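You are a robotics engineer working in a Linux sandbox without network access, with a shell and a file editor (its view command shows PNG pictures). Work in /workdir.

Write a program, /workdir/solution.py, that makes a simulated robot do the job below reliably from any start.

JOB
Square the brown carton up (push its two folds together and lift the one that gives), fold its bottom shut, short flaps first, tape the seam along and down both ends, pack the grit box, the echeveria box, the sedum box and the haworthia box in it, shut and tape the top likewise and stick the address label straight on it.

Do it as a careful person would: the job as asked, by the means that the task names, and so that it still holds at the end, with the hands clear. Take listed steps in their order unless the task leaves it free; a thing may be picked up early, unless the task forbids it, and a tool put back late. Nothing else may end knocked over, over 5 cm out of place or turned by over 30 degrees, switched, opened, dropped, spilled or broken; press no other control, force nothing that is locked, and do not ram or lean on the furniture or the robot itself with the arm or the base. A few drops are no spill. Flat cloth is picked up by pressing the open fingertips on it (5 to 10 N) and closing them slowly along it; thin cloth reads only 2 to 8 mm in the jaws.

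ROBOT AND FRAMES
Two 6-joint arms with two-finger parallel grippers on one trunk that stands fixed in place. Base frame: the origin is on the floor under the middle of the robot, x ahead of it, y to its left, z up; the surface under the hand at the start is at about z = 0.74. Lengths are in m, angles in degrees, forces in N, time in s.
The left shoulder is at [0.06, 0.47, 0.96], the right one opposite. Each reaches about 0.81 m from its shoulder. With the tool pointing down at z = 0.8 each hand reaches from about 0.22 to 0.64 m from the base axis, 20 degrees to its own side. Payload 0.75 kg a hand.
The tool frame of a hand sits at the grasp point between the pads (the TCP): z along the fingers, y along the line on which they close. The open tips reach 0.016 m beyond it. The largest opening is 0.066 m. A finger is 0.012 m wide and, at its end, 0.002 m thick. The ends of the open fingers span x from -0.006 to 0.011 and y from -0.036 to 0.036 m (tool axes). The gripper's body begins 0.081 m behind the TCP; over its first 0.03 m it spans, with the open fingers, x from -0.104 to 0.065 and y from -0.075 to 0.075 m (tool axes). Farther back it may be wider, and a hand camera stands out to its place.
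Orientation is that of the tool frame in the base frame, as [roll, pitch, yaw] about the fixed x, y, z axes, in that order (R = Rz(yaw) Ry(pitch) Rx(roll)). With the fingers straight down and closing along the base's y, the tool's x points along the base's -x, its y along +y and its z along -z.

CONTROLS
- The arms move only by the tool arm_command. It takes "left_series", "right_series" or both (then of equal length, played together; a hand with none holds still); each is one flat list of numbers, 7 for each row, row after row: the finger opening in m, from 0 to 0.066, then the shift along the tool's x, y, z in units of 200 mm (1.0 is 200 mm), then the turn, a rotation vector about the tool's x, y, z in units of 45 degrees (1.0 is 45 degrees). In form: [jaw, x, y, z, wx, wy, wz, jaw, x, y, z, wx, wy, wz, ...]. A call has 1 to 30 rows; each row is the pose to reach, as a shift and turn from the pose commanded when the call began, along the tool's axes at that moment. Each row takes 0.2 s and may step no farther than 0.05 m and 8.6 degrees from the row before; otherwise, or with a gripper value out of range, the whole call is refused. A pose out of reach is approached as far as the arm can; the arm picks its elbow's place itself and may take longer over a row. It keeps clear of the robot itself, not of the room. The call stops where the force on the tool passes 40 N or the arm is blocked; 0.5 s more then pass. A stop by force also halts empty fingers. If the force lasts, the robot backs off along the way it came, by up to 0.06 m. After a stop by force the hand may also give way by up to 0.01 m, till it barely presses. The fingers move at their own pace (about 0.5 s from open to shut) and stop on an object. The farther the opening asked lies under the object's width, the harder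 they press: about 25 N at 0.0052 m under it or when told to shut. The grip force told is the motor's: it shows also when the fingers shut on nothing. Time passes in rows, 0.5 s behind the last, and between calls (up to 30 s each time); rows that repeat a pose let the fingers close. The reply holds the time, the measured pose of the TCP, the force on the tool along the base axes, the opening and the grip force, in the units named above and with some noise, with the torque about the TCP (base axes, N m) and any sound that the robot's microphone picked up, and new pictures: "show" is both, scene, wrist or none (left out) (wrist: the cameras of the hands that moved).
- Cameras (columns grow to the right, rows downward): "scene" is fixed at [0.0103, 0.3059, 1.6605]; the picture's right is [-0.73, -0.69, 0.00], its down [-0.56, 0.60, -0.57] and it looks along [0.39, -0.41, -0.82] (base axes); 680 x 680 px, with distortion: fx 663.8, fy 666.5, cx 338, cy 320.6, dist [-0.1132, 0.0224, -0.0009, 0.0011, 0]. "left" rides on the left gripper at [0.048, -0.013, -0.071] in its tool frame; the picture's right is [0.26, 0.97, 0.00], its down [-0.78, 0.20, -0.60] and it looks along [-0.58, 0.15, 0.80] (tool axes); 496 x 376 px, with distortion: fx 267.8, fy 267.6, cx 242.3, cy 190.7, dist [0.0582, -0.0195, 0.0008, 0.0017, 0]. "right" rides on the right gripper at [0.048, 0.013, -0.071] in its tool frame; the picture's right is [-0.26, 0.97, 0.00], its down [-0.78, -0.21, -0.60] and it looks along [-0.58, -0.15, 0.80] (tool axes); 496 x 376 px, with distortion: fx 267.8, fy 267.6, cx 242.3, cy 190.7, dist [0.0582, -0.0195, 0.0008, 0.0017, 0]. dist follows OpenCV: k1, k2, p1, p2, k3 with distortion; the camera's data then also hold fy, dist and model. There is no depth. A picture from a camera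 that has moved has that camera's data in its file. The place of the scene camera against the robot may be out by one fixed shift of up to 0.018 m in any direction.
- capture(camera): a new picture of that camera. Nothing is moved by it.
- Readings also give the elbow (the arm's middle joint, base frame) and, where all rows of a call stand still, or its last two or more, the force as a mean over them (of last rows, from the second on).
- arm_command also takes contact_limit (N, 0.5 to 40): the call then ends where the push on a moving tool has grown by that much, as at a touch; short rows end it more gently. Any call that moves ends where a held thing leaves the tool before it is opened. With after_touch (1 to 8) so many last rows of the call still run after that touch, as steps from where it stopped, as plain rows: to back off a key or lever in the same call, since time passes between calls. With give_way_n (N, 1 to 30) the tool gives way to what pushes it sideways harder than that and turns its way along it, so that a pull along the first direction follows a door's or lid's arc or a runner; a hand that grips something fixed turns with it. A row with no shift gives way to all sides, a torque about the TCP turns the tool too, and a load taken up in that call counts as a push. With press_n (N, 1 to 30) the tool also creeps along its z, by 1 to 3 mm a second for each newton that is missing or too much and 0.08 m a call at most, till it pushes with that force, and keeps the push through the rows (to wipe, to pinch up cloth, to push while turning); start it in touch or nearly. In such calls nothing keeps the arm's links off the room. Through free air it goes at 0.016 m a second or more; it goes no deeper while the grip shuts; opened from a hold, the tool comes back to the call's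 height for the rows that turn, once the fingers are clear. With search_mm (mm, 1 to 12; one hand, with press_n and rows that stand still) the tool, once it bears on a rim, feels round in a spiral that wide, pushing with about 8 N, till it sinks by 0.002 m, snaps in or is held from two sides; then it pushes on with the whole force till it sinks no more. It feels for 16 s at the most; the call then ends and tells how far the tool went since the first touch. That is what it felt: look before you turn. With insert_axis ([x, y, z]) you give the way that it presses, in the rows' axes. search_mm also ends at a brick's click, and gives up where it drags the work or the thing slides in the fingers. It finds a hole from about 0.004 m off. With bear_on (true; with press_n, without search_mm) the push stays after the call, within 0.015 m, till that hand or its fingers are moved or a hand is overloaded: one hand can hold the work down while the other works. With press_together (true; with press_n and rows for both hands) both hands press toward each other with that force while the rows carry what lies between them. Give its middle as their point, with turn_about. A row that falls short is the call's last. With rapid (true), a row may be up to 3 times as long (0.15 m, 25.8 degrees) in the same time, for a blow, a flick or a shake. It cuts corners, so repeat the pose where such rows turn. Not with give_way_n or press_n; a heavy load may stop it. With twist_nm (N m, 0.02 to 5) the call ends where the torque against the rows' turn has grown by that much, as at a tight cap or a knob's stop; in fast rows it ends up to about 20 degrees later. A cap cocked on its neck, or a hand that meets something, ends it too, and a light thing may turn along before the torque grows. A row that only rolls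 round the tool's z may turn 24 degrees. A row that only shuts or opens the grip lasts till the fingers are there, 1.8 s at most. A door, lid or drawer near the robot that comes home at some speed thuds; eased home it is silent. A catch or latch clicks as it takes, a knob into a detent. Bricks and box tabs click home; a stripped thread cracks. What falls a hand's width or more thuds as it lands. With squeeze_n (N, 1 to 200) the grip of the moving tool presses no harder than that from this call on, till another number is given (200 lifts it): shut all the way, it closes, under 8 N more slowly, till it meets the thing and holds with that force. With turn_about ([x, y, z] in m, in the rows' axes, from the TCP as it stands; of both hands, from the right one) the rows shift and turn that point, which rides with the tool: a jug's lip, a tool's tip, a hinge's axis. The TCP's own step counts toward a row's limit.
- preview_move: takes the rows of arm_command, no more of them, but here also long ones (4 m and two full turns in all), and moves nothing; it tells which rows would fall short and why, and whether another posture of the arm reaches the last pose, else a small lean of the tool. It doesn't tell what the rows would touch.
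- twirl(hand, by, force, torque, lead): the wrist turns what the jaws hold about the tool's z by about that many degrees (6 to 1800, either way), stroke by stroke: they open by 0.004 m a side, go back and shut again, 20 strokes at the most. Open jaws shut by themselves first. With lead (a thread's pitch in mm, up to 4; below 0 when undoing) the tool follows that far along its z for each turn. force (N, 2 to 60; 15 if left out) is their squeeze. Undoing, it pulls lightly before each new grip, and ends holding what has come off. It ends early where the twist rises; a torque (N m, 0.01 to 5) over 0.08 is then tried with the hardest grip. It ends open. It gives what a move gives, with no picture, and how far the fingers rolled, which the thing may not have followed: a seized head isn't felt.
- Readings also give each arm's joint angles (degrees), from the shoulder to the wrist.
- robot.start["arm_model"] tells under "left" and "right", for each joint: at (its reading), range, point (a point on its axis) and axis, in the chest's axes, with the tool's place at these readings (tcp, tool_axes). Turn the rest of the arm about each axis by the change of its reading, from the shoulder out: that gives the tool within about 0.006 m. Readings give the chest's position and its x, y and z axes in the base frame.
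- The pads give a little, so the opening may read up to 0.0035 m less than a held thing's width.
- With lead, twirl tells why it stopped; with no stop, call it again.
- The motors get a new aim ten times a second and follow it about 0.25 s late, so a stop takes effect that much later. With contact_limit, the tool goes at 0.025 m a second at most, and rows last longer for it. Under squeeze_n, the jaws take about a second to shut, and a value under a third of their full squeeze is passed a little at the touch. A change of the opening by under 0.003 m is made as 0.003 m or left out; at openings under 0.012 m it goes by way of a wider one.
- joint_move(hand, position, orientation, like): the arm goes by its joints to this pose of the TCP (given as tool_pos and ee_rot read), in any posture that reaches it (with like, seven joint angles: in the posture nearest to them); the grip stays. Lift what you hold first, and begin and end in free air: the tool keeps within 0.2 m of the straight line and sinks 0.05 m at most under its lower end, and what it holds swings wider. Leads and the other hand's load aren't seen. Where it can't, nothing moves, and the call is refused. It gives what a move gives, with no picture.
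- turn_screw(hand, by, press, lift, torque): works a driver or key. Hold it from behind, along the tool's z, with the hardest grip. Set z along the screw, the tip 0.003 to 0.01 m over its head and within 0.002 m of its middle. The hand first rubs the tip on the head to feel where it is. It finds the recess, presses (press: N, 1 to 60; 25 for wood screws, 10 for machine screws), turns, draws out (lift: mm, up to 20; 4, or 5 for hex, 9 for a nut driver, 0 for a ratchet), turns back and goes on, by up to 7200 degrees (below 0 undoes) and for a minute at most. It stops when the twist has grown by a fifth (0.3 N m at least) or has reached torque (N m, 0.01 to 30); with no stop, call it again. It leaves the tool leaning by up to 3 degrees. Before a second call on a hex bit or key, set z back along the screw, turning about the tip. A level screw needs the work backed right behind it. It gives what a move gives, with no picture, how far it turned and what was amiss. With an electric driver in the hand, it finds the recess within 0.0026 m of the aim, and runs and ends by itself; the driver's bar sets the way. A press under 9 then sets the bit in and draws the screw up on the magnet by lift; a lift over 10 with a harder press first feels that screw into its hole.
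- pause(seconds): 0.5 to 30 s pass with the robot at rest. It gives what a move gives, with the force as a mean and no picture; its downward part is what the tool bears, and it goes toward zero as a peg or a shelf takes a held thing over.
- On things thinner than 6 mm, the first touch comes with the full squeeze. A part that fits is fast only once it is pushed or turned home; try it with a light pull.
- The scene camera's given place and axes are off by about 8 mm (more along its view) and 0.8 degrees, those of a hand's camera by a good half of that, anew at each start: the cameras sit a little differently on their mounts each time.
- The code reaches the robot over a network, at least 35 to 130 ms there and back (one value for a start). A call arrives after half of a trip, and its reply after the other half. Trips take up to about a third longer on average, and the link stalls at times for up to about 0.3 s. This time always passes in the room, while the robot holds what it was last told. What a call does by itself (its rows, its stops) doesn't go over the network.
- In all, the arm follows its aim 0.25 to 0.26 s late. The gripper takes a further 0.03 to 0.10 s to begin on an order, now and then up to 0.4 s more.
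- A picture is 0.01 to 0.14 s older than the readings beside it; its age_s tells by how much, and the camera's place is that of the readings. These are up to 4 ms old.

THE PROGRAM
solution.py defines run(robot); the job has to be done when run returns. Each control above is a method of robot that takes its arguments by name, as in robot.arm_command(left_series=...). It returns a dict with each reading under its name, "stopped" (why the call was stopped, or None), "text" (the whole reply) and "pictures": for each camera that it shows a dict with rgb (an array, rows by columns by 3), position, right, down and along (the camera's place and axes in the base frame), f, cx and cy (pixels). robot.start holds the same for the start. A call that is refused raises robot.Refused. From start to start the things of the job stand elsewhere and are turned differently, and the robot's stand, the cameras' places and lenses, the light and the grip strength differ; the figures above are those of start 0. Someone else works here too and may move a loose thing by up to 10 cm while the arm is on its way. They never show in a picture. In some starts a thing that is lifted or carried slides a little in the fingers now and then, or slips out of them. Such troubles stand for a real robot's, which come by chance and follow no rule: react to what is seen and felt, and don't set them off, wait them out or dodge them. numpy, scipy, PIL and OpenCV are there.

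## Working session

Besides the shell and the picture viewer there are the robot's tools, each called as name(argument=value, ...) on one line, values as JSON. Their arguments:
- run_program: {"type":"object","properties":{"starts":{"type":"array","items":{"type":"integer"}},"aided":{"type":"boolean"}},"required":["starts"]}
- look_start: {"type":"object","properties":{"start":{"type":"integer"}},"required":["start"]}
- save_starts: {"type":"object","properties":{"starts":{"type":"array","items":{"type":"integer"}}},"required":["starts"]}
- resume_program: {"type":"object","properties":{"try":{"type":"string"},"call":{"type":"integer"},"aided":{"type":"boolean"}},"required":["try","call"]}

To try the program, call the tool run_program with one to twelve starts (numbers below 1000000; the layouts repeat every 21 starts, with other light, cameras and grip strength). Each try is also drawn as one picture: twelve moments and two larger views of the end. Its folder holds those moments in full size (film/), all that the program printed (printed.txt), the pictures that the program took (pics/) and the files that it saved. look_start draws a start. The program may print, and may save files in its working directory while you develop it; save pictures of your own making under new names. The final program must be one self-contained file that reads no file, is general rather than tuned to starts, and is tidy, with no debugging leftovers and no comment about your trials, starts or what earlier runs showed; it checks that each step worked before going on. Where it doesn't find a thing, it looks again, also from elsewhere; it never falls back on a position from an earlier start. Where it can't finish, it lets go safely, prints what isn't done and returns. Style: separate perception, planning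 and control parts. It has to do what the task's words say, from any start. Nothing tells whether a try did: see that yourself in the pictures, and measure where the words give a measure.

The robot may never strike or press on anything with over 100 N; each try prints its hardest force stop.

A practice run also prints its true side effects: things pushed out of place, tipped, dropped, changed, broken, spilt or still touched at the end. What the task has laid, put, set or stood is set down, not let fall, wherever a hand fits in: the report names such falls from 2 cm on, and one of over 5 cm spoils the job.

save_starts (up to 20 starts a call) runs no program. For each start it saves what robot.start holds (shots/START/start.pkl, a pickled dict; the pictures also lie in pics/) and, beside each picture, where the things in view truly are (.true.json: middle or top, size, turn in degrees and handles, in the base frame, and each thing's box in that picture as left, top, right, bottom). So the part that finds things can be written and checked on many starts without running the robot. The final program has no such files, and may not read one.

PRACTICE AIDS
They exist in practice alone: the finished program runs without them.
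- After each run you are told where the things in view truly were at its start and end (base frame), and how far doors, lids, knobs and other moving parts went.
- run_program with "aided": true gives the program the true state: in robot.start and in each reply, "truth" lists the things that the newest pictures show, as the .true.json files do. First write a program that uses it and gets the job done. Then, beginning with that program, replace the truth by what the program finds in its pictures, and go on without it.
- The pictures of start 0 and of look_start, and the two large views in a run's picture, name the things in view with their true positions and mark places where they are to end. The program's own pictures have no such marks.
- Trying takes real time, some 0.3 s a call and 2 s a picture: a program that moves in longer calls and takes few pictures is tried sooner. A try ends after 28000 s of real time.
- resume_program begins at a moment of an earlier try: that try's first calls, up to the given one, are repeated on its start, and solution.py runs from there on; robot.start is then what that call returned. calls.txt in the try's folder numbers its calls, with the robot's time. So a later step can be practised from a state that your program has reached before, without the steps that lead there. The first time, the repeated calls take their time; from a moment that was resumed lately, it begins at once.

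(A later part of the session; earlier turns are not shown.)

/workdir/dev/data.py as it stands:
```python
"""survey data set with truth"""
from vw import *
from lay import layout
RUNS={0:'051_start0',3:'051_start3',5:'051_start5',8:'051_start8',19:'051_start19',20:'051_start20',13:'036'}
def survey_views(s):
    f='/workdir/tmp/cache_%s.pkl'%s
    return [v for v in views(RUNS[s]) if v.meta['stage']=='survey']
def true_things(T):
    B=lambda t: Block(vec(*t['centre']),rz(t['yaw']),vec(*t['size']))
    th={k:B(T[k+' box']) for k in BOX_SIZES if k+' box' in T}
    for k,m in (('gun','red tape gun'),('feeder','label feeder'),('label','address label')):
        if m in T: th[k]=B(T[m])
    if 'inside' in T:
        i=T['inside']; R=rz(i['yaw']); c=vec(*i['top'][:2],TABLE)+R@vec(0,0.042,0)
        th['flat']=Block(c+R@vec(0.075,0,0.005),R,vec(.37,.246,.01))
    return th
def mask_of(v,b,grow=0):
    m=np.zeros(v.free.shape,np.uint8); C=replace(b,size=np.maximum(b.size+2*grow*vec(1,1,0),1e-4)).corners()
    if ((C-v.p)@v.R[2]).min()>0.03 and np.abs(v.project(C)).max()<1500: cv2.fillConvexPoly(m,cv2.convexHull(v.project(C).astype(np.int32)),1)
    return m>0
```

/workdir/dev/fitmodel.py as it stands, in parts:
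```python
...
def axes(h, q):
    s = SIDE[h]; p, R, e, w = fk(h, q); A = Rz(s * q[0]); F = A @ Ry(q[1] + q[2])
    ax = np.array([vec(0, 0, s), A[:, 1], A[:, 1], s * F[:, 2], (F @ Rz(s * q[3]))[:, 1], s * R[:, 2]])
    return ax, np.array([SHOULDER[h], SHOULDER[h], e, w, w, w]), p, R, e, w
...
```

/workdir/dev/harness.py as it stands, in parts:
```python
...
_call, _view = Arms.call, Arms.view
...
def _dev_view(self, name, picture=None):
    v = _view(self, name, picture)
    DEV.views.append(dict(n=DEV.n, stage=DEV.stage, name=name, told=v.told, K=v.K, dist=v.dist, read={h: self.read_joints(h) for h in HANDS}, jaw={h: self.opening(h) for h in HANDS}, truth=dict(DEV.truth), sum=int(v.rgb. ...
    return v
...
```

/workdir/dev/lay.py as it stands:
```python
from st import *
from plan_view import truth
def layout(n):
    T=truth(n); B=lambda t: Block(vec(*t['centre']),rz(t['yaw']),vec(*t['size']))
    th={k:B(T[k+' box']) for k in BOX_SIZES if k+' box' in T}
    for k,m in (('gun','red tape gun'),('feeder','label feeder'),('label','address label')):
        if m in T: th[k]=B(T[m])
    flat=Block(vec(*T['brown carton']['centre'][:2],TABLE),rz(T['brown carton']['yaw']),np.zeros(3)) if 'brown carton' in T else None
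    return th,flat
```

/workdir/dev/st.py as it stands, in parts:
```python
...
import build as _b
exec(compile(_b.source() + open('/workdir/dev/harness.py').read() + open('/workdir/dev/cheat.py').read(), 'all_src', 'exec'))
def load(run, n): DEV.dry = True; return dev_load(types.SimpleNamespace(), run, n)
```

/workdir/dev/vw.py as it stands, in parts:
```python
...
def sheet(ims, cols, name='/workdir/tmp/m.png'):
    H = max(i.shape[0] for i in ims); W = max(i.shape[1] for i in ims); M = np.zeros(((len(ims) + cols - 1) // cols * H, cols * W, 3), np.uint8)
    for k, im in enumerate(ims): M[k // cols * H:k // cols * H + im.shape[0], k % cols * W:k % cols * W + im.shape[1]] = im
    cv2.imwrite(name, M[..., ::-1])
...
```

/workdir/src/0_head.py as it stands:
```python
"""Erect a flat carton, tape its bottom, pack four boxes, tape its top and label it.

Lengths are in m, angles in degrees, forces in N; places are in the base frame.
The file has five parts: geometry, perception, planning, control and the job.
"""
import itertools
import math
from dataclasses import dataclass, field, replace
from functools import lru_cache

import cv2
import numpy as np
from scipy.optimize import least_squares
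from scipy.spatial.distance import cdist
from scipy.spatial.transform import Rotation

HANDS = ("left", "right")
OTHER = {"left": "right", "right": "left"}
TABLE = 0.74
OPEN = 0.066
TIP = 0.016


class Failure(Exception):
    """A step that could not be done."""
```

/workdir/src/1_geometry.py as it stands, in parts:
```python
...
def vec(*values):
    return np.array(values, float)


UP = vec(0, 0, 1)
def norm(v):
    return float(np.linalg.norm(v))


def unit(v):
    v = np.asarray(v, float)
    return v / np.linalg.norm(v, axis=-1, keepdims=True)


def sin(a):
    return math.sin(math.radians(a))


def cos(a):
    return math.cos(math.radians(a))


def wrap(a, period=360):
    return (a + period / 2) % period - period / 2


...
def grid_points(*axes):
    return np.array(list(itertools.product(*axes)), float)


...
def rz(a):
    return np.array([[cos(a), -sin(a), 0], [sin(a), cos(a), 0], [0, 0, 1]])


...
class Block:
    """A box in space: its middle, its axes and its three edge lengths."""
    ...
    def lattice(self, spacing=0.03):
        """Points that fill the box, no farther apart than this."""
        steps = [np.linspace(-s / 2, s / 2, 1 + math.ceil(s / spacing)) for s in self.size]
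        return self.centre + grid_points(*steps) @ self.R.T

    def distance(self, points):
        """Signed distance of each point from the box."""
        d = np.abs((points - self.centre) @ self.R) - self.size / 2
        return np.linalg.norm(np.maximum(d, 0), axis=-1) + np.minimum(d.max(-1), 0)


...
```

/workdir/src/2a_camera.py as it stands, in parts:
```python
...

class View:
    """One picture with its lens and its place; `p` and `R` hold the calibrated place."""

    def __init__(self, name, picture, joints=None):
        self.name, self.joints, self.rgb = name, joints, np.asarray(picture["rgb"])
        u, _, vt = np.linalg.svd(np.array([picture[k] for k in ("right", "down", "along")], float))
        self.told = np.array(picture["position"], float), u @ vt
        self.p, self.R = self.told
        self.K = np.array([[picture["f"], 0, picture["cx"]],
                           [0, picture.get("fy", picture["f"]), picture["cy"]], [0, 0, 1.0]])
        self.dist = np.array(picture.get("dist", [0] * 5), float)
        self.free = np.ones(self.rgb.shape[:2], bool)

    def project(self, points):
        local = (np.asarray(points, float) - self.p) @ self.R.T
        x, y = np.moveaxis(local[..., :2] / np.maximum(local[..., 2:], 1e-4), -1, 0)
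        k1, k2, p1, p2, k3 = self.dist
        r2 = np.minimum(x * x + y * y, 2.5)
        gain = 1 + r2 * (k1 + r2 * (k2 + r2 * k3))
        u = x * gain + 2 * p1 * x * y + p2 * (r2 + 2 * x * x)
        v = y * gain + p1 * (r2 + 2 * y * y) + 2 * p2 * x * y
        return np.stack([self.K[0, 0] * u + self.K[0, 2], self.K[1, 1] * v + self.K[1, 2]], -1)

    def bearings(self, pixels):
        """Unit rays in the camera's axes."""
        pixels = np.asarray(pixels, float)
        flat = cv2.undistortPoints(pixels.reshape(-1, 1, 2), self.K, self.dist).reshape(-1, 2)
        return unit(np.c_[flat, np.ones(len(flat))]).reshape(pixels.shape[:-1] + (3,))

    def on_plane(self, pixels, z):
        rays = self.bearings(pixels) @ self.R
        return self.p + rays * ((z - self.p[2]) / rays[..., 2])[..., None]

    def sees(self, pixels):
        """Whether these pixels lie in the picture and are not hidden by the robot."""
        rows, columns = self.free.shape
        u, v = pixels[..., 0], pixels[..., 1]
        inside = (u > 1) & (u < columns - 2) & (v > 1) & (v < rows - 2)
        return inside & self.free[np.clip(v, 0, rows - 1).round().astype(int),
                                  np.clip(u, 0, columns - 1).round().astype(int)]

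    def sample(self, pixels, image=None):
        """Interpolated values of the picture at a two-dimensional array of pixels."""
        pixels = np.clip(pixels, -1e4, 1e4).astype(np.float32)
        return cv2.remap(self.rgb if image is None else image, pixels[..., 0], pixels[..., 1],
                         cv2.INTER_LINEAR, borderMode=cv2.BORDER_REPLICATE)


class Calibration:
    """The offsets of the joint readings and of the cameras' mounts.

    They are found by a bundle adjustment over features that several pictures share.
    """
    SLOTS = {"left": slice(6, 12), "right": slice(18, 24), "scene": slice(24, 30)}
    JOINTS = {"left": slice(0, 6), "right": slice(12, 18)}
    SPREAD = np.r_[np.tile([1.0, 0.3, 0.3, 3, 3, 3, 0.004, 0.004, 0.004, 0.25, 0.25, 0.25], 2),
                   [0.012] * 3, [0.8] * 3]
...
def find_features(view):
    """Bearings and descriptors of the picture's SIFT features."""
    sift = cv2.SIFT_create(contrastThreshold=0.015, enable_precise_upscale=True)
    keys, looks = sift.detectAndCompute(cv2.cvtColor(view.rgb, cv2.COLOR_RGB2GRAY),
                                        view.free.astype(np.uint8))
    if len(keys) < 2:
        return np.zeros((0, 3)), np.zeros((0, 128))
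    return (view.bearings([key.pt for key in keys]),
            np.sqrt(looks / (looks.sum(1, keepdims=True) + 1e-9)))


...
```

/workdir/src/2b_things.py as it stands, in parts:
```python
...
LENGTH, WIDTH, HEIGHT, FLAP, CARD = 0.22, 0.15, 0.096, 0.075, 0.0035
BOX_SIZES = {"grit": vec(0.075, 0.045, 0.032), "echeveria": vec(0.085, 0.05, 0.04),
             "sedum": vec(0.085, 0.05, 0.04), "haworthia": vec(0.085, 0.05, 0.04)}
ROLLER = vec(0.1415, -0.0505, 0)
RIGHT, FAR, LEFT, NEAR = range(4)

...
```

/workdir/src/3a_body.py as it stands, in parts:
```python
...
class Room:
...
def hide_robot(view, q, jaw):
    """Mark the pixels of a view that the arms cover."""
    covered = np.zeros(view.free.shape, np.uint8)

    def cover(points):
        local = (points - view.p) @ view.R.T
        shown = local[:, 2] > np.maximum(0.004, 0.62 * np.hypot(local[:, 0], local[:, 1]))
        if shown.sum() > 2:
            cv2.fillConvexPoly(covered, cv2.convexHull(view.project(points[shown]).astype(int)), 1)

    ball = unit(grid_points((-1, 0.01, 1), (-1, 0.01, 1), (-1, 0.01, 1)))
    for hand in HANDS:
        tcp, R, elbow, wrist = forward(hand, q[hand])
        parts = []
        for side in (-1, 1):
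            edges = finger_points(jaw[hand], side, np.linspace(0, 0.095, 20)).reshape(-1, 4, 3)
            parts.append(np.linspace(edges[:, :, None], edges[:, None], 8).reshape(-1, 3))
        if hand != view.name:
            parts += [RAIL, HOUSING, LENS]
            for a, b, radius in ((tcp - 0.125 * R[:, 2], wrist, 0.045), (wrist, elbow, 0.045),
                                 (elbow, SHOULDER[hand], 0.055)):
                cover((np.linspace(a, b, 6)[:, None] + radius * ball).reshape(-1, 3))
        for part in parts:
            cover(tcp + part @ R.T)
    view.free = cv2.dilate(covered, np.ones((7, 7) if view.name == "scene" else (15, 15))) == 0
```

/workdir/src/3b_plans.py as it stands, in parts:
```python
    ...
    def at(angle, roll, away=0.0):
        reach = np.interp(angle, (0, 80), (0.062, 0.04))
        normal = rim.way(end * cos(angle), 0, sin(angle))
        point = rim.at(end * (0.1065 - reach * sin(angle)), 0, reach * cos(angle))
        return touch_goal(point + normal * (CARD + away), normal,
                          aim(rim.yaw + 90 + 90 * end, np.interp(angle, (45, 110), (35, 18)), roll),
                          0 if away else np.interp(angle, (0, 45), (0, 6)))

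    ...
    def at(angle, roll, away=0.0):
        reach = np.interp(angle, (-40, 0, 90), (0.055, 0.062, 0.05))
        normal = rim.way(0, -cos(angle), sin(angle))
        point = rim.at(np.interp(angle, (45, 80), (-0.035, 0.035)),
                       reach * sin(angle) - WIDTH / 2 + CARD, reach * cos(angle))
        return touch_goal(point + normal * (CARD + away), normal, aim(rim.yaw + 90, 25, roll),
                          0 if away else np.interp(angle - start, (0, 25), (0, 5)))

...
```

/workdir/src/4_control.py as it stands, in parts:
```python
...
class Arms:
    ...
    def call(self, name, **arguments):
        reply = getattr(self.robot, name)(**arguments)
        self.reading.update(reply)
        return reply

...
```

View /workdir/tmp/m.png

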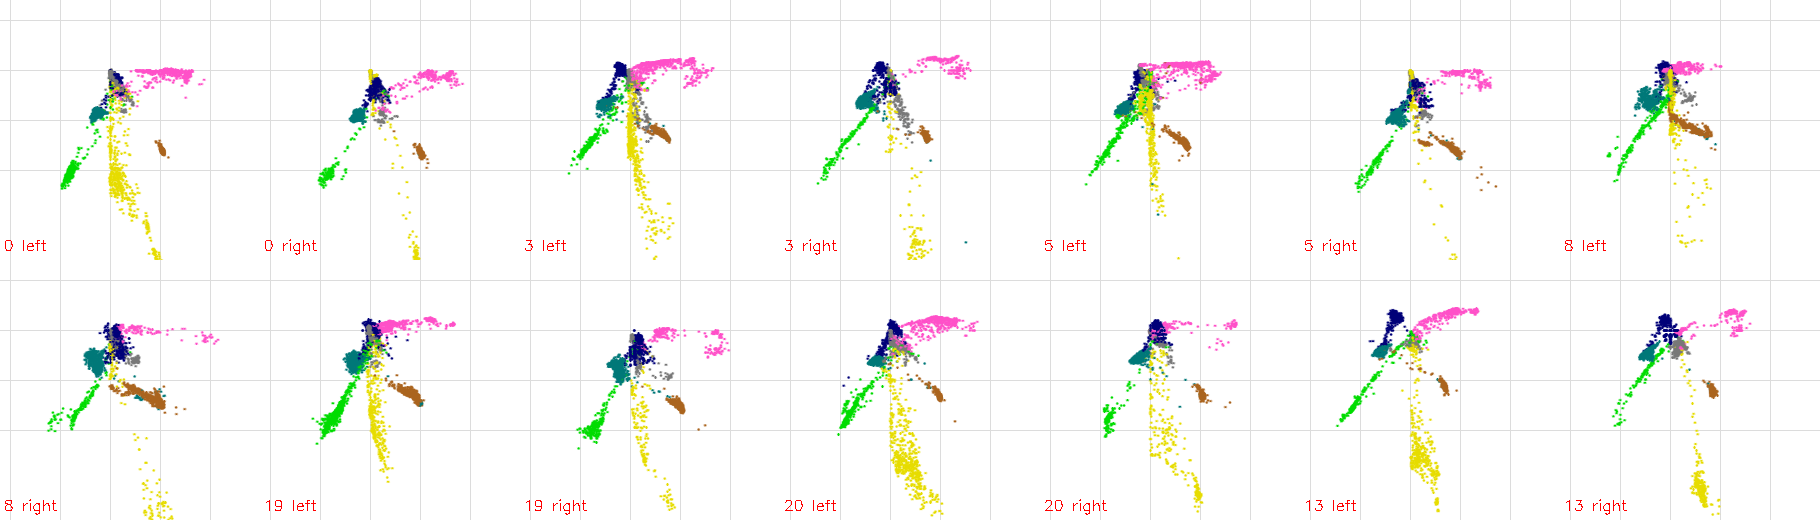

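```bash
cd /workdir; python3 - <<'E'
s=open('src/2a_camera.py').read()
a=s.index('class View:'); b=s.index('class Calibration:')
s=s[:a]+'''class View:
    """One undistorted picture; `p` and `R` hold its calibrated place, `free` its usable pixels."""

    def __init__(self, name, picture, joints=None):
        self.name, self.joints = name, joints
        u, _, vt = np.linalg.svd(np.array([picture[k] for k in ("right", "down", "along")], float))
        self.told = np.array(picture["position"], float), u @ vt
        self.p, self.R = self.told
        self.K = np.array([[picture["f"], 0, picture["cx"]],
                           [0, picture.get("fy", picture["f"]), picture["cy"]], [0, 0, 1.0]])
        rgb, lens = np.asarray(picture["rgb"]), np.array(picture.get("dist", [0] * 5), float)
        self.rgb = cv2.undistort(rgb, self.K, lens)
        filled = cv2.undistort(np.full(rgb.shape[:2], 255, np.uint8), self.K, lens)
        self.free = cv2.erode(filled, np.ones((5, 5)), borderValue=0) == 255

    def project(self, points):
        image = (points - self.p) @ (self.K @ self.R).T
        return np.clip(image[..., :2] / np.maximum(image[..., 2:], 1e-4), -3e4, 3e4)

    def bearings(self, pixels):
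        """Unit rays in the camera's axes."""
        return unit(np.c_[pixels, np.ones(len(pixels))] @ np.linalg.inv(self.K).T)

    def sample(self, image, points):
        """The image's values where the points show; NaN where they are hidden or outside."""
        pixels = self.project(points).astype(np.float32).reshape(-1, 2)
        rows = np.resize(pixels, (len(pixels) // 4096 + 1, min(len(pixels), 4096), 2))
        values = cv2.remap(image, rows, None, cv2.INTER_LINEAR, borderValue=(math.nan,) * 4)
        return values.reshape(-1, *image.shape[2:])[:len(pixels)].reshape(
            points.shape[:-1] + image.shape[2:])

    @cached_property
    def colours(self):
        """The logarithms of red to green, of blue to green, and of the brightness."""
        red, green, blue = cv2.split(cv2.log(cv2.GaussianBlur(np.float32(self.rgb), (0, 0), 0.8) + 12))
        colours = cv2.merge([red - green, blue - green, (red + green + blue) / 3])
        colours[~self.free] = math.nan
        return colours


'''+s[b:]
s=s.replace("view.bearings([key.pt for key in keys])","view.bearings(np.array([key.pt for key in keys]))")
open('src/2a_camera.py','w').write(s)
s=open('src/0_head.py').read().replace("import lru_cache","import cached_property, lru_cache"); open('src/0_head.py','w').write(s)
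s=open('src/3a_body.py').read().replace("view.free = cv2.dilate(","view.free &= cv2.dilate("); open('src/3a_body.py','w').write(s)
s=open('dev/harness.py').read()
s=s.replace("""    v = _view(self, name, picture)
""","""    picture = picture or self.call('capture', camera=name)['pictures'][name]; v = _view(self, name, picture)
""").replace("dist=v.dist","dist=picture['dist']").replace("v.rgb.astype(np.int64).sum()","np.asarray(picture['rgb']).astype(np.int64).sum()")
open('dev/harness.py','w').write(s)
E
cat > tmp/a.py <<'E'
from data import *
import warnings; warnings.simplefilter('ignore')
ims=[]
xs,ys=np.arange(.9,.15,-.0025),np.arange(.6,-.85,-.0025)
G=grid_points(xs,ys,[TABLE]).reshape(len(xs),len(ys),3)
for s in list(RUNS)[:6]:
    V=survey_views(s); S=[]
    for v in V:
        im=v.rgb.astype(np.float32); im[~v.free]=np.nan; S.append(v.sample(im,G))
    im=np.nan_to_num(np.nanmedian(S,0)).astype(np.uint8)
    for x in (.3,.5,.7): cv2.line(im,(0,int((.9-x)/.0025)),(600,int((.9-x)/.0025)),(255,0,0))
    for y in (.4,0,-.4): cv2.line(im,(int((.6-y)/.0025),0),(int((.6-y)/.0025),600),(255,0,0))
    cv2.putText(im,str(s),(3,14),0,.5,(255,0,0),1); ims.append(im)
sheet(ims,3)
E
time ./py tmp/a.py
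```

```text
real	0m7.762s
user	0m6.146s
sys	0m1.137s
```

View /workdir/tmp/m.png

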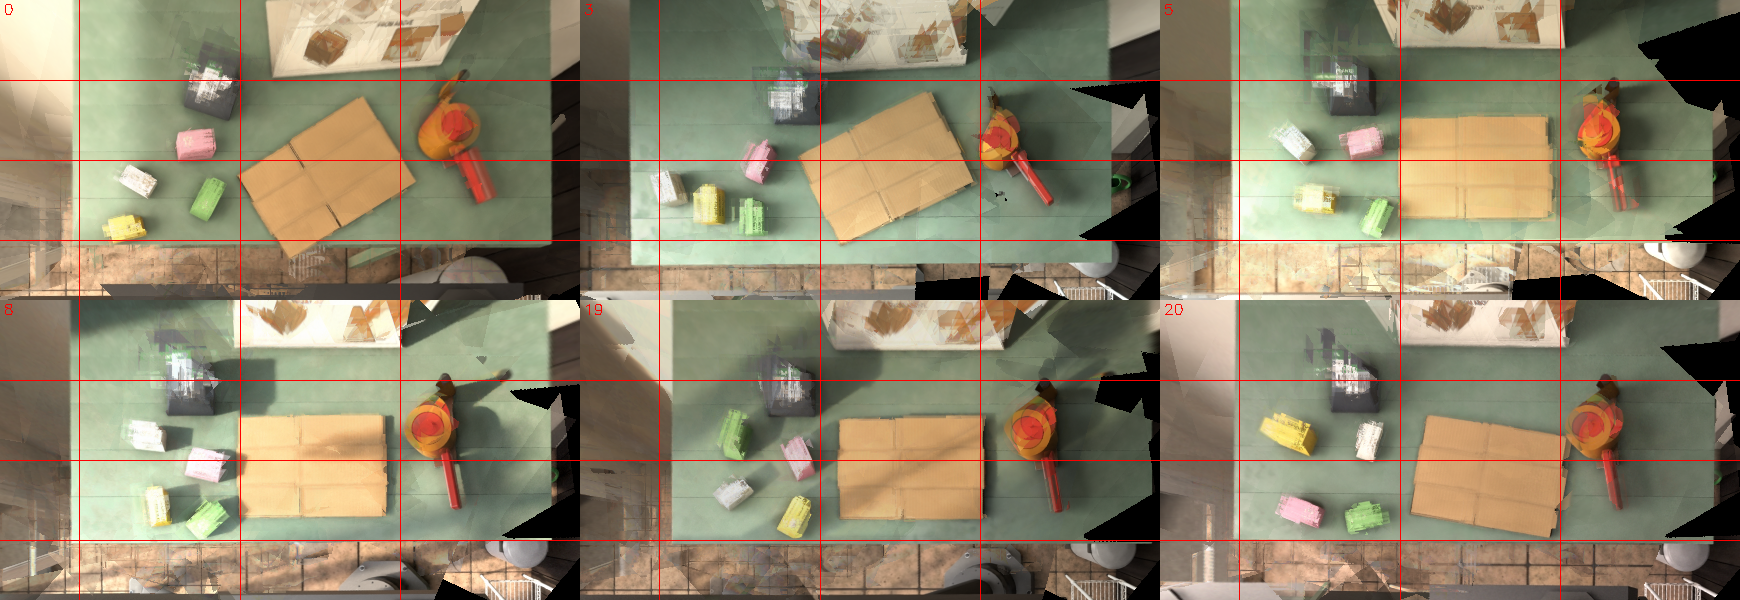

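```bash
cd /workdir; cat > tmp/a.py <<'E'
from data import *
import warnings; warnings.simplefilter('ignore')
for s in RUNS:
    V=survey_views(s); th=true_things(V[-1].meta['truth']); g=th['gun']
    ring=lambda r,z: np.array([g.at(.037+r*cos(t),.0075+r*sin(t),z) for t in range(0,360,20)])
    P=dict(handle=np.array([g.at(x,-.017,.01) for x in np.linspace(-.14,-.06,9)]),hub=ring(.025,.025),roll=ring(.047,.022),floor=grid_points([.2,.22],np.linspace(-.3,.3,9),[.74]),
      label=th['label'].centre+grid_points([-.03,.03],[-.04,0,.02],[0])@th['label'].R.T, feeder=th['feeder'].centre+grid_points([-.05,.05],[-.04,0,.04],[.036])@th['label'].R.T,table=grid_points([.33,.65],[-.4,-.3],[.74]),grit=replace(th['grit'],size=th['grit'].size-.012).lattice(.02))
    out=[]
    for k,p in P.items():
        S=np.array([v.sample(v.colours,p) for v in V]).reshape(-1,3); q=np.nanpercentile(S,[15,50,85],axis=0); out.append('%s a%.2f/%.2f/%.2f b%.2f/%.2f/%.2f L%.1f/%.1f/%.1f'%(k,*q.T.ravel()))
    if s in (0,8,13): print(s,*out,sep='\n  ')
print(th['gun'],th['label'],th['feeder'])
ims=[]
for s,i in ((5,21),(20,20),(3,23),(0,23)):
    V=survey_views(s); ims.append(V[i].rgb)
sheet([cv2.resize(i,None,fx=1.5,fy=1.5) for i in ims],2)
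E
time ./py tmp/a.py
```

```text
0
  handle a1.00/1.07/1.10 b-0.24/-0.24/-0.22 L4.5/4.6/4.6
  hub a0.95/0.98/1.08 b-0.28/-0.24/-0.23 L4.4/4.6/4.7
  roll a0.40/0.43/0.47 b-0.86/-0.78/-0.71 L4.6/4.8/4.9
  floor a0.15/0.21/0.23 b-0.27/-0.25/-0.18 L4.5/4.8/5.3
  label a0.00/0.02/0.03 b-0.04/-0.03/-0.01 L5.5/5.6/5.6
  feeder a0.03/0.04/0.04 b-0.07/-0.06/-0.05 L4.6/4.6/4.7
  table a-0.07/-0.06/0.25 b-0.40/-0.24/-0.21 L4.8/4.9/5.1
  grit a0.00/0.02/0.05 b-0.11/-0.04/-0.01 L5.4/5.5/5.6
8
  handle a0.97/1.01/1.11 b-0.15/-0.13/-0.11 L4.6/4.6/4.7
  hub a0.99/1.04/1.09 b-0.19/-0.17/-0.13 L4.5/4.6/4.8
  roll a0.35/0.42/0.45 b-0.84/-0.75/-0.67 L4.7/4.9/5.1
  floor a0.03/0.16/0.21 b-0.21/-0.16/-0.06 L4.5/5.1/5.3
  label a-0.00/-0.00/0.01 b-0.01/-0.00/0.00 L5.5/5.6/5.6
  feeder a-0.01/0.01/0.04 b-0.02/-0.01/0.01 L4.7/4.9/5.0
  table a-0.09/-0.07/-0.06 b-0.19/-0.17/-0.11 L5.1/5.2/5.3
  grit a-0.01/0.00/0.03 b-0.07/-0.01/-0.00 L5.3/5.6/5.6
13
  handle a0.91/0.92/0.93 b-0.10/-0.09/-0.08 L4.6/4.7/4.7
  hub a0.90/0.91/0.96 b-0.12/-0.11/-0.09 L4.5/4.5/4.6
  roll a0.38/0.39/0.40 b-0.70/-0.68/-0.65 L4.7/4.7/4.7
  floor a-0.00/0.14/0.16 b-0.15/-0.14/-0.01 L4.5/4.8/5.1
  label a-0.02/0.00/0.03 b-0.02/-0.01/0.02 L5.1/5.5/5.6
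  feeder a-0.07/-0.05/-0.01 b0.04/0.06/0.07 L4.5/4.7/4.9
  table a-0.14/-0.13/0.20 b-0.30/-0.14/-0.12 L4.8/4.9/5.1
  grit a0.00/0.02/0.05 b-0.09/-0.07/-0.05 L4.8/5.2/5.4
Block(centre=array([ 0.469, -0.556,  0.769]), R=array([[ 0.9848, -0.1736,  0.    ],
       [ 0.1736,  0.9848,  0.    ],
       [ 0.    ,  0.    ,  1.    ]]), size=array([0.307, 0.125, 0.058])) Block(centre=array([0.578, 0.07 , 0.815]), R=array([[ 0.,  1.,  0.],
       [-1.,  0.,  0.],
       [ 0.,  0.,  1.]]), size=array([0.07, 0.1 , 0.  ])) Block(centre=array([0.611, 0.07 , 0.777]), R=array([[ 0.,  1.,  0.],
       [-1.,  0.,  0.],
       [ 0.,  0.,  1.]]), size=array([0.12 , 0.118, 0.075]))
real	0m6.796s
user	0m5.936s
sys	0m0.887s
```

View /workdir/tmp/m.png

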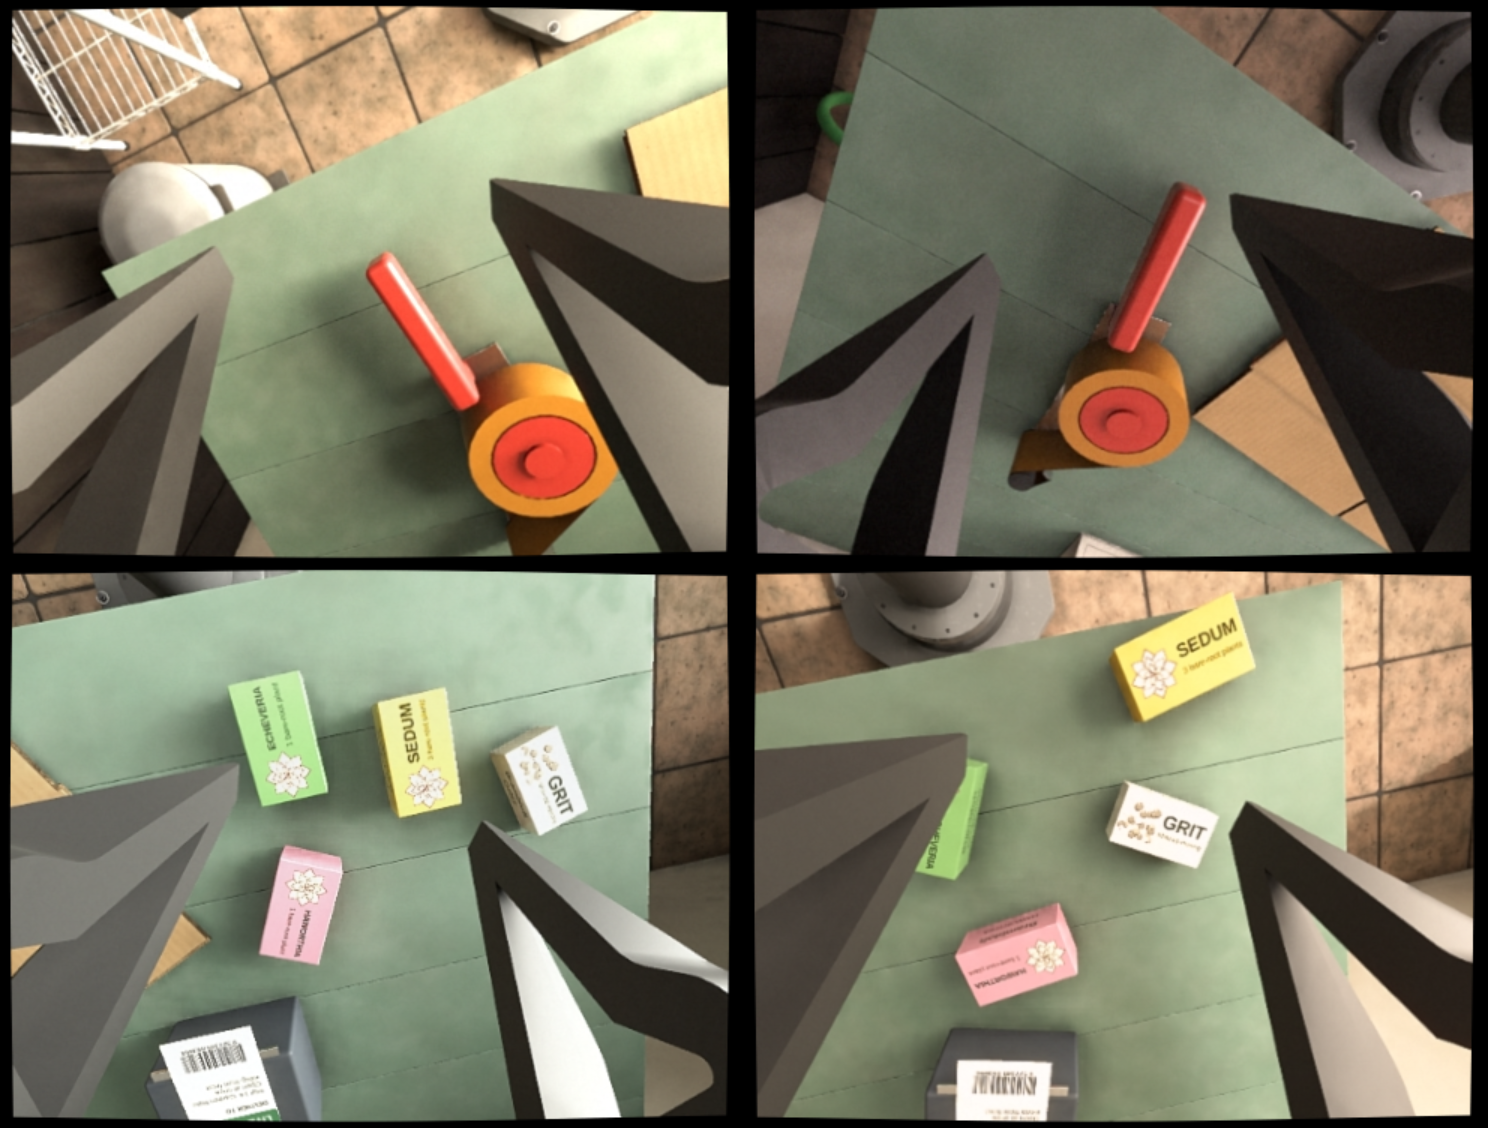

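```bash
cd /workdir; cat > src/2c_matching.py <<'E'
# ----------------------------------------------------------------------------
# Perception: matching shapes to pictures
# ----------------------------------------------------------------------------

# A colour is a stretch in the plane of View.colours, from its pale to its deep end, and a width.
COLOURS = {"table": ((-0.06, -0.13), (-0.11, -0.27), 0.06),
           "card": ((0.1, -0.27), (0.34, -0.5), 0.075),
           "white": ((0.0, 0.0), (0.05, -0.12), 0.05),
           "green": ((-0.17, -0.38), (-0.32, -0.64), 0.06),
           "yellow": ((0.01, -0.42), (0.2, -1.2), 0.09),
           "pink": ((0.13, 0.02), (0.5, -0.03), 0.08),
           "red": ((0.65, -0.08), (1.3, -0.25), 0.22),
           "orange": ((0.33, -0.62), (0.6, -1.05), 0.14)}


def likeness(view, colour):
    """How well each pixel has the colour, from 0 to 1; NaN where it is hidden."""
    if colour not in view.maps:
        pale, deep, width = COLOURS[colour]
        along = np.float32(deep) - np.float32(pale)
        off = view.colours[..., :2] - np.float32(pale)
        off -= np.clip(off @ along / (along @ along), 0, 1)[..., None] * along
        view.maps[colour] = 1 / (1 + ((off ** 2).sum(-1) / width ** 2) ** 2)
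        if colour == "white":
            brightness = view.colours[..., 2]
            table = np.median(np.r_[brightness[likeness(view, "table") > 0.5], 5])
            view.maps[colour] *= np.clip((brightness - min(table, 5.25)) / 0.2, 0, 1)
    return view.maps[colour]


def placed(poses, points):
    """The points of a shape for each pose of x, y and yaw on the table."""
    poses = np.reshape(poses, (-1, 1, 3))
    flat = (poses[..., 0] + 1j * poses[..., 1]
            + np.exp(1j * np.radians(poses[..., 2])) * (points[:, 0] + 1j * points[:, 1]))
    return np.stack([flat.real, flat.imag, np.broadcast_to(TABLE + points[:, 2], flat.shape)], -1)


def seen_mean(samples):
    """The mean over the views that show each point, drawn to 0 where few do."""
    total = count = 0
    for values in samples:
        total, count = total + np.nan_to_num(values), count + np.isfinite(values)
    return total / (count + 0.3)


def colour_share(views, colour, poses, points):
    """For each pose, the share of the points that show in the colour."""
    points = placed(poses, points)
    return seen_mean(view.sample(likeness(view, colour), points) for view in views).mean(-1)


def edge_contrast(views, size, poses, reach):
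    """For each pose, how clearly all four edges of a block's top face show, from 0 to 1."""
    half = vec(size[0], size[1], 0) / 2
    sides = np.array([[rz(turn) @ vec(1, t, 0) * half + size[2] * UP + rz(turn)[:, 0] * offset
                       for turn in (0, 90, 180, 270) for t in np.linspace(-0.8, 0.8, 6)]
                      for offset in (-reach, reach)])
    inner, outer = placed(poses, sides[0]), placed(poses, sides[1])

    def contrast(view):
        step = view.sample(view.colours, inner) - view.sample(view.colours, outer)
        step = np.sqrt(step ** 2 @ np.float32([1, 1, 0.6]))
        return step / (step + 0.2)

    sides = seen_mean(map(contrast, views)).reshape(len(inner), 4, -1).mean(-1)
    return np.sqrt(sides + 0.02).mean(-1) ** 2


def silhouette(view, solids):
    """The pixels that convex solids cover, each given by its corners."""
    mask = np.zeros(view.free.shape, np.uint8)
    for corners in solids:
        cv2.fillConvexPoly(mask, cv2.convexHull(np.int32(16 * view.project(corners))), 1, shift=4)
    return mask


def total(image, mask):
    return cv2.mean(image, mask)[0] * cv2.countNonZero(mask)


def climb(score, start, steps, halvings=4):
    """The values near `start` with the highest score, by a pattern search."""
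    best = np.array(start, float)
    height = score(best)
    for moves in (np.diag(steps) / 2 ** k for k in range(halvings + 1)):
        for _ in range(12):
            before = best
            for move in moves:
                for trial in (best + move, best - move):
                    if (value := score(trial)) > height:
                        best, height = trial, value
                        break
            if best is before:
                break
            while (value := score(2 * best - before)) > height:
                before, best, height = best, 2 * best - before, value
    return best


def poses_round(centre, reach, step, yaws):
    offsets = np.arange(-round(reach / step), round(reach / step) + 1) * step
    return grid_points(centre[0] + offsets, centre[1] + offsets, yaws)


def leading(poses, scores, count):
    order = np.argsort(-scores)[:count]
    return poses[order], scores[order]


def facing(views, point, count=8):
    """The views that show the point from nearest."""
    shown = [view for view in views if np.isfinite(view.sample(view.colours, point[None])).all()]
    return sorted(shown, key=lambda view: norm(view.p - point) / view.K[0, 0])[:count] or views
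E
cat > src/2d_finding.py <<'E'
# ----------------------------------------------------------------------------
# Perception: finding the things
# ----------------------------------------------------------------------------

def standing_at(pose, size):
    return Block(vec(pose[0], pose[1], TABLE + size[2] / 2), rz(pose[2]), size)


def pose_of(block):
    return vec(block.centre[0], block.centre[1], block.yaw)


def fit_top(views, size, poses, weights=1.0):
    """The pose near one of these at which the block's top face shows best, and its contrast."""
    pose = poses[np.argmax(edge_contrast(views, size, poses, 0.005) * weights)]
    for reach in (0.003, 0.0015):
        pose = climb(lambda pose: edge_contrast(views, size, pose, reach)[0], pose,
                     (reach, reach, 1000 * reach), 2)
    return pose, edge_contrast(views, size, pose, 0.003)[0]


def find_table(views):
    """The table, by its near, left and right edges."""
    def edge(steps, points):
        shown = seen_mean(view.sample(likeness(view, "table"), points) for view in views)
        return steps[np.argmax(np.cumsum(np.percentile(shown, 70, axis=1) - 0.35))]

    xs, ys = np.arange(0.4, 0.15, -0.005), np.arange(0.2, 0.9, 0.005)
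    near = edge(xs, grid_points(xs, np.linspace(-0.6, 0.3, 60), [TABLE]).reshape(len(xs), -1, 3))
    left, right = (side * edge(ys, grid_points(side * ys, np.linspace(0.36, 0.66, 30), [TABLE])
                               [:, [1, 0, 2]].reshape(len(ys), -1, 3)) for side in (1, -1))
    return Block(vec(near + 0.35, (left + right) / 2, TABLE - 0.5), np.eye(3),
                 vec(0.7, left - right, 1))


def find_box(views, name, poses, size=None):
    """The box at one of these poses or near it, and how surely it shows."""
    size = BOX_SIZES[name] if size is None else size
    inside = Block(size[2] * 0.6 * UP, np.eye(3), size * vec(0.75, 0.6, 0.5)).lattice(0.03)
    poses, shares = leading(poses, colour_share(views, BOX_COLOURS[name], poses, inside), 2500)
    views = facing(views, standing_at(poses[0], size).centre) if len(views) > 8 else views
    pose, contrast = fit_top(views, size, poses, shares + 0.3)
    return standing_at(pose, size), contrast, colour_share(views, BOX_COLOURS[name], pose, inside)[0]


def refit_box(views, box):
    """The box near where it was, and how clearly its edges show."""
    poses = poses_round(box.centre, 0.016, 0.004, box.yaw + np.arange(-16, 17, 8))
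    pose, contrast = fit_top(views, box.size, poses)
    return standing_at(pose, box.size), contrast


def find_label(views, poses):
    """The white label on its dark feeder; its y points from its free end to the feeder."""
    top = FEEDER[2]
    poses, shares = leading(
        poses, colour_share(views, "white", poses, grid_points((-0.027, 0.027), (-0.044, -0.01, 0.025), [top]))
        - sum(colour_share(views, colour, poses, grid_points((-0.048, 0.048), (0, 0.035, 0.07), [top]))
              for colour in ("white", "table")), 1500)
    views = facing(views, vec(*poses[0][:2], TABLE + top))
    pose, contrast = fit_top(views, vec(*LABEL[:2], top), poses, np.maximum(shares, 0) + 0.1)
    return Block(vec(*pose[:2], TABLE + top), rz(pose[2]), LABEL), contrast


def card_evidence(view):
    """For each pixel: above 0 where it shows card, below 0 where it shows the table."""
    return np.nan_to_num(likeness(view, "card") - likeness(view, "table"))


def fit_card(views, model, start, steps):
    """The values for which the model's blocks best cover the card in the views, and the share
    of their pixels that do show card."""
    evidence = [card_evidence(view) for view in views]

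    def masks(values):
        solids = [block.corners() for block in model(values)]
        return [silhouette(view, solids) for view in views]

    values = climb(lambda values: sum(map(total, evidence, masks(values))), start, steps)
    known = sum(total(np.abs(image), mask) for image, mask in zip(evidence, masks(values)))
    return values, sum(map(total, evidence, masks(values))) / (known + 500)


def find_flat(views, poses):
    """The flat carton, and how surely it shows."""
    inside = grid_points(np.linspace(-0.17, 0.17, 5), np.linspace(-0.11, 0.11, 4), [FLAT[2]])
    start = poses[np.argmax(colour_share(views, "card", poses, inside))]
    pose, share = fit_card(facing(views, vec(*start[:2], TABLE)),
                           lambda pose: [standing_at(pose, FLAT)], start, (0.008, 0.008, 3))
    return standing_at(pose, FLAT), share


def gun_cover(views, gun):
    """How well the gun's red and orange parts cover such pixels, and how many they cover."""
    roll, hub, handle = (gun.centre + part @ gun.R.T for part in GUN_PARTS)
    score = area = 0
    for view in views:
        if "gun" not in view.maps:
            view.maps["gun"] = [np.nan_to_num(likeness(view, colour) - 0.4) for colour in ("red", "orange")]
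        red = silhouette(view, [handle, hub] if (view.p - hub[0]) @ gun.R[:, 2] > 0 else [handle])
        orange = cv2.subtract(silhouette(view, [roll]), red)
        score += sum(map(total, view.maps["gun"], (red, orange)))
        area += np.count_nonzero((red | orange) & view.free)
    return score, area


def find_gun(views, poses):
    """The tape gun on the table, and how surely it shows."""
    red = np.array([(x, -0.017, 0.04) for x in np.linspace(-0.145, -0.045, 5)]
                   + [(0.037 + 0.026 * cos(a), 0.0075 + 0.026 * sin(a), 0.053) for a in range(0, 360, 72)])
    start = poses[np.argmax(colour_share(views, "red", poses, red))]
    views = facing(views, vec(*start[:2], TABLE + GUN[2]), 4)
    gun = standing_at(climb(lambda pose: gun_cover(views, standing_at(pose, GUN))[0], start,
                            (0.006, 0.006, 4)), GUN)
    score, area = gun_cover(views, gun)
    return gun, score / (0.6 * area + 200)
E
python3 - <<'E'
s=open('src/2a_camera.py').read()
s=s.replace("borderValue=0) == 255\n","borderValue=0) == 255\n        self.maps = {}\n"); open('src/2a_camera.py','w').write(s)
s=open('src/2b_things.py').read()
s=s.replace('''ROLLER = vec(0.1415, -0.0505, 0)
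''','''BOX_COLOURS = {"grit": "white", "echeveria": "green", "sedum": "yellow", "haworthia": "pink"}
FLAT = vec(LENGTH + WIDTH, HEIGHT + 2 * FLAP, 0.009)
FEEDER, LABEL = vec(0.12, 0.118, 0.075), vec(0.07, 0.1, 0)
GUN, ROLLER = vec(0.307, 0.125, 0.058), vec(0.1415, -0.0505, 0)


def gun_parts(h0=-0.014, h1=0.014, w=0.011, x0=-0.1535, x1=-0.033, y=-0.017, cx=0.037, cy=0.0075, r=0.055, z0=-0.024, z1=0.024, rh=0.039):
    ring = np.array([(cos(a), sin(a), 0) for a in range(0, 360, 12)])
    return (np.vstack([vec(cx, cy, z) + r * ring for z in (z0, z1)]), vec(cx, cy, z1) + rh * ring,
            np.vstack([grid_points((x0 + dx, x1 - dx), (y - w + dy, y + w - dy), (h0 + dz, h1 - dz)) for dx, dy, dz in 0.003 * (1 - np.eye(3))]))


GUN_PARTS = gun_parts()
'''); open('src/2b_things.py','w').write(s)
E
cat > tmp/a.py <<'E'
from data import *
import time
def err(b,t,per=180): return '%s %+.1f'%(np.round((b.centre-t.centre)@t.R*1000,1)[:2],wrap(b.yaw-t.yaw,per))
for s in RUNS:
    V=survey_views(s); th=true_things(V[-1].meta['truth']); t0=time.time()
    tb=find_table(V); print(s,'table',tb.corners().min(0)[:2],tb.corners().max(0)[1].round(3),'%.1fs'%(time.time()-t0)); t0=time.time()
    b,c=find_flat(V,grid_points(np.arange(.3,.65,.015),np.arange(-.4,0,.015),np.arange(-170,10,7.5))); print('  flat',err(b,th['flat']),'%.2f %.1fs'%(c,time.time()-t0)); t0=time.time()
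    b,c=find_gun(V,grid_points(np.arange(.3,.7,.012),np.arange(-.7,-.3,.012),np.arange(-60,90,7.5))); print('  gun',err(b,th['gun'],360),'%.2f %.1fs'%(c,time.time()-t0)); t0=time.time()
    b,c=find_label(V,grid_points(np.arange(.45,.75,.008),np.arange(-.1,.35,.008),np.arange(-150,-30,10))); print('  label',err(b,th['label'],360),'%.2f %.1fs'%(c,time.time()-t0)); t0=time.time()
    for k in BOX_SIZES:
        P=grid_points(np.arange(.25,.68,.008),np.arange(-.15,.45,.008),np.arange(0,180,15))
        P=P[(th['feeder'].distance(np.c_[P[:,:2],0*P[:,0]+.76])>.015)&(tb.distance(np.c_[P[:,:2],0*P[:,0]+.5])<0)]
        b,c,sh=find_box(V,k,P); print('  ',k,err(b,th[k]),'%.2f %.2f %.1fs'%(c,sh,time.time()-t0)); t0=time.time()
E
time ./py tmp/a.py
```

```text
0 table [ 0.29  -0.775] 0.415 0.3s
  flat [-1.8 -4. ] -0.6 1.00 0.7s
  gun [-2.4  2.4] +0.5 0.72 0.6s
  label [ 2.2 -5.6] +0.2 0.67 0.9s
   grit [-3.4  4.7] +0.6 0.55 0.89 0.7s
   echeveria [-5.4 -2.3] +0.0 0.52 0.71 1.0s
   sedum [-0.   5.5] -0.1 0.63 0.61 1.1s
   haworthia [ 0.3 -5.7] +0.8 0.60 0.85 1.0s
3 table [ 0.245 -0.685] 0.48 0.3s
  flat [-3.5  0.2] +1.5 0.99 0.6s
  gun [5.2 5.2] +1.5 0.64 0.5s
  label [-4.2 -4.3] +1.0 0.69 1.0s
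   grit [-3.5  5.3] +1.0 0.56 0.85 0.7s
   echeveria [ 3.7 -2.7] +0.9 0.60 0.47 1.1s
   sedum [ 4.4 -3.7] +0.1 0.62 0.47 1.1s
   haworthia [-6.4  1.2] +0.5 0.59 0.83 1.3s
5 table [ 0.295 -0.78 ] 0.42 0.3s
  flat [5. 0.] +0.6 0.99 0.6s
  gun [2.  0.3] +1.5 0.56 0.6s
  label [ 1.7 -1.6] +0.8 0.64 1.0s
   grit [-2.7  0.2] -0.1 0.50 0.74 0.6s
   echeveria [-1.5 -2.7] +0.8 0.51 0.43 0.9s
   sedum [-2.5  2.3] +0.1 0.51 0.07 1.0s
   haworthia [-2.2  1.3] -0.5 0.63 0.84 1.1s
8 table [ 0.295 -0.775] 0.425 0.3s
  flat [-0.   2.5] +0.2 0.98 0.6s
  gun [6.  3.8] +1.8 0.61 0.6s
  label [-4.  -1.6] +0.0 0.63 0.9s
   grit [3.7 2.8] +1.8 0.50 0.87 0.6s
   echeveria [-1.6  1.6] +0.0 0.57 0.33 0.9s
   sedum [ 1. -3.] +0.5 0.57 0.06 1.0s
   haworthia [-3.3 -1.8] -0.1 0.54 0.39 1.1s
19 table [ 0.295 -0.825] 0.37 0.3s
  flat [-0. -3.] +0.6 0.99 0.6s
  gun [-1.2  2.1] +1.0 0.69 0.6s
  label [-1.  -3.9] +0.0 0.66 0.8s
   grit [-2.7 -2.2] +0.1 0.56 0.85 0.5s
   echeveria [-3.  -0.1] +0.1 0.56 0.74 0.9s
   sedum [-2.5 -1.6] -0.1 0.53 0.61 0.8s
   haworthia [-2.7  2. ] +0.0 0.64 0.81 0.9s
20 table [ 0.295 -0.785] 0.415 0.3s
  flat [3.9 2.9] -0.5 0.98 0.5s
  gun [ 2.4 -1.3] +0.5 0.67 0.5s
  label [6.2 5.3] -0.8 0.65 0.7s
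   grit [ 7.2 -3. ] -1.0 0.58 0.87 0.6s
   echeveria [4.1 4.6] -0.9 0.60 0.79 0.9s
   sedum [ 2.3 10.8] -0.5 0.63 0.80 0.9s
   haworthia [-1.1 -6.9] -0.8 0.63 0.76 0.9s
13 table [ 0.4   -0.755] 0.2 0.2s
  flat [ 5. -1.] -0.5 0.98 0.5s
  gun [-2.7 -3.3] +0.2 0.73 0.5s
  label [4.2 1.5] -0.8 0.63 0.8s
   grit [-4.6  2.9] -0.6 0.61 0.76 0.3s
   echeveria [-179.9 -149.4] +16.2 0.45 0.00 0.5s
   sedum [-7.  -0.2] -0.6 0.62 0.80 0.5s
   haworthia [10.2 17.6] -51.1 0.34 0.54 0.5s
real	0m43.083s
user	0m40.795s
sys	0m2.601s
```

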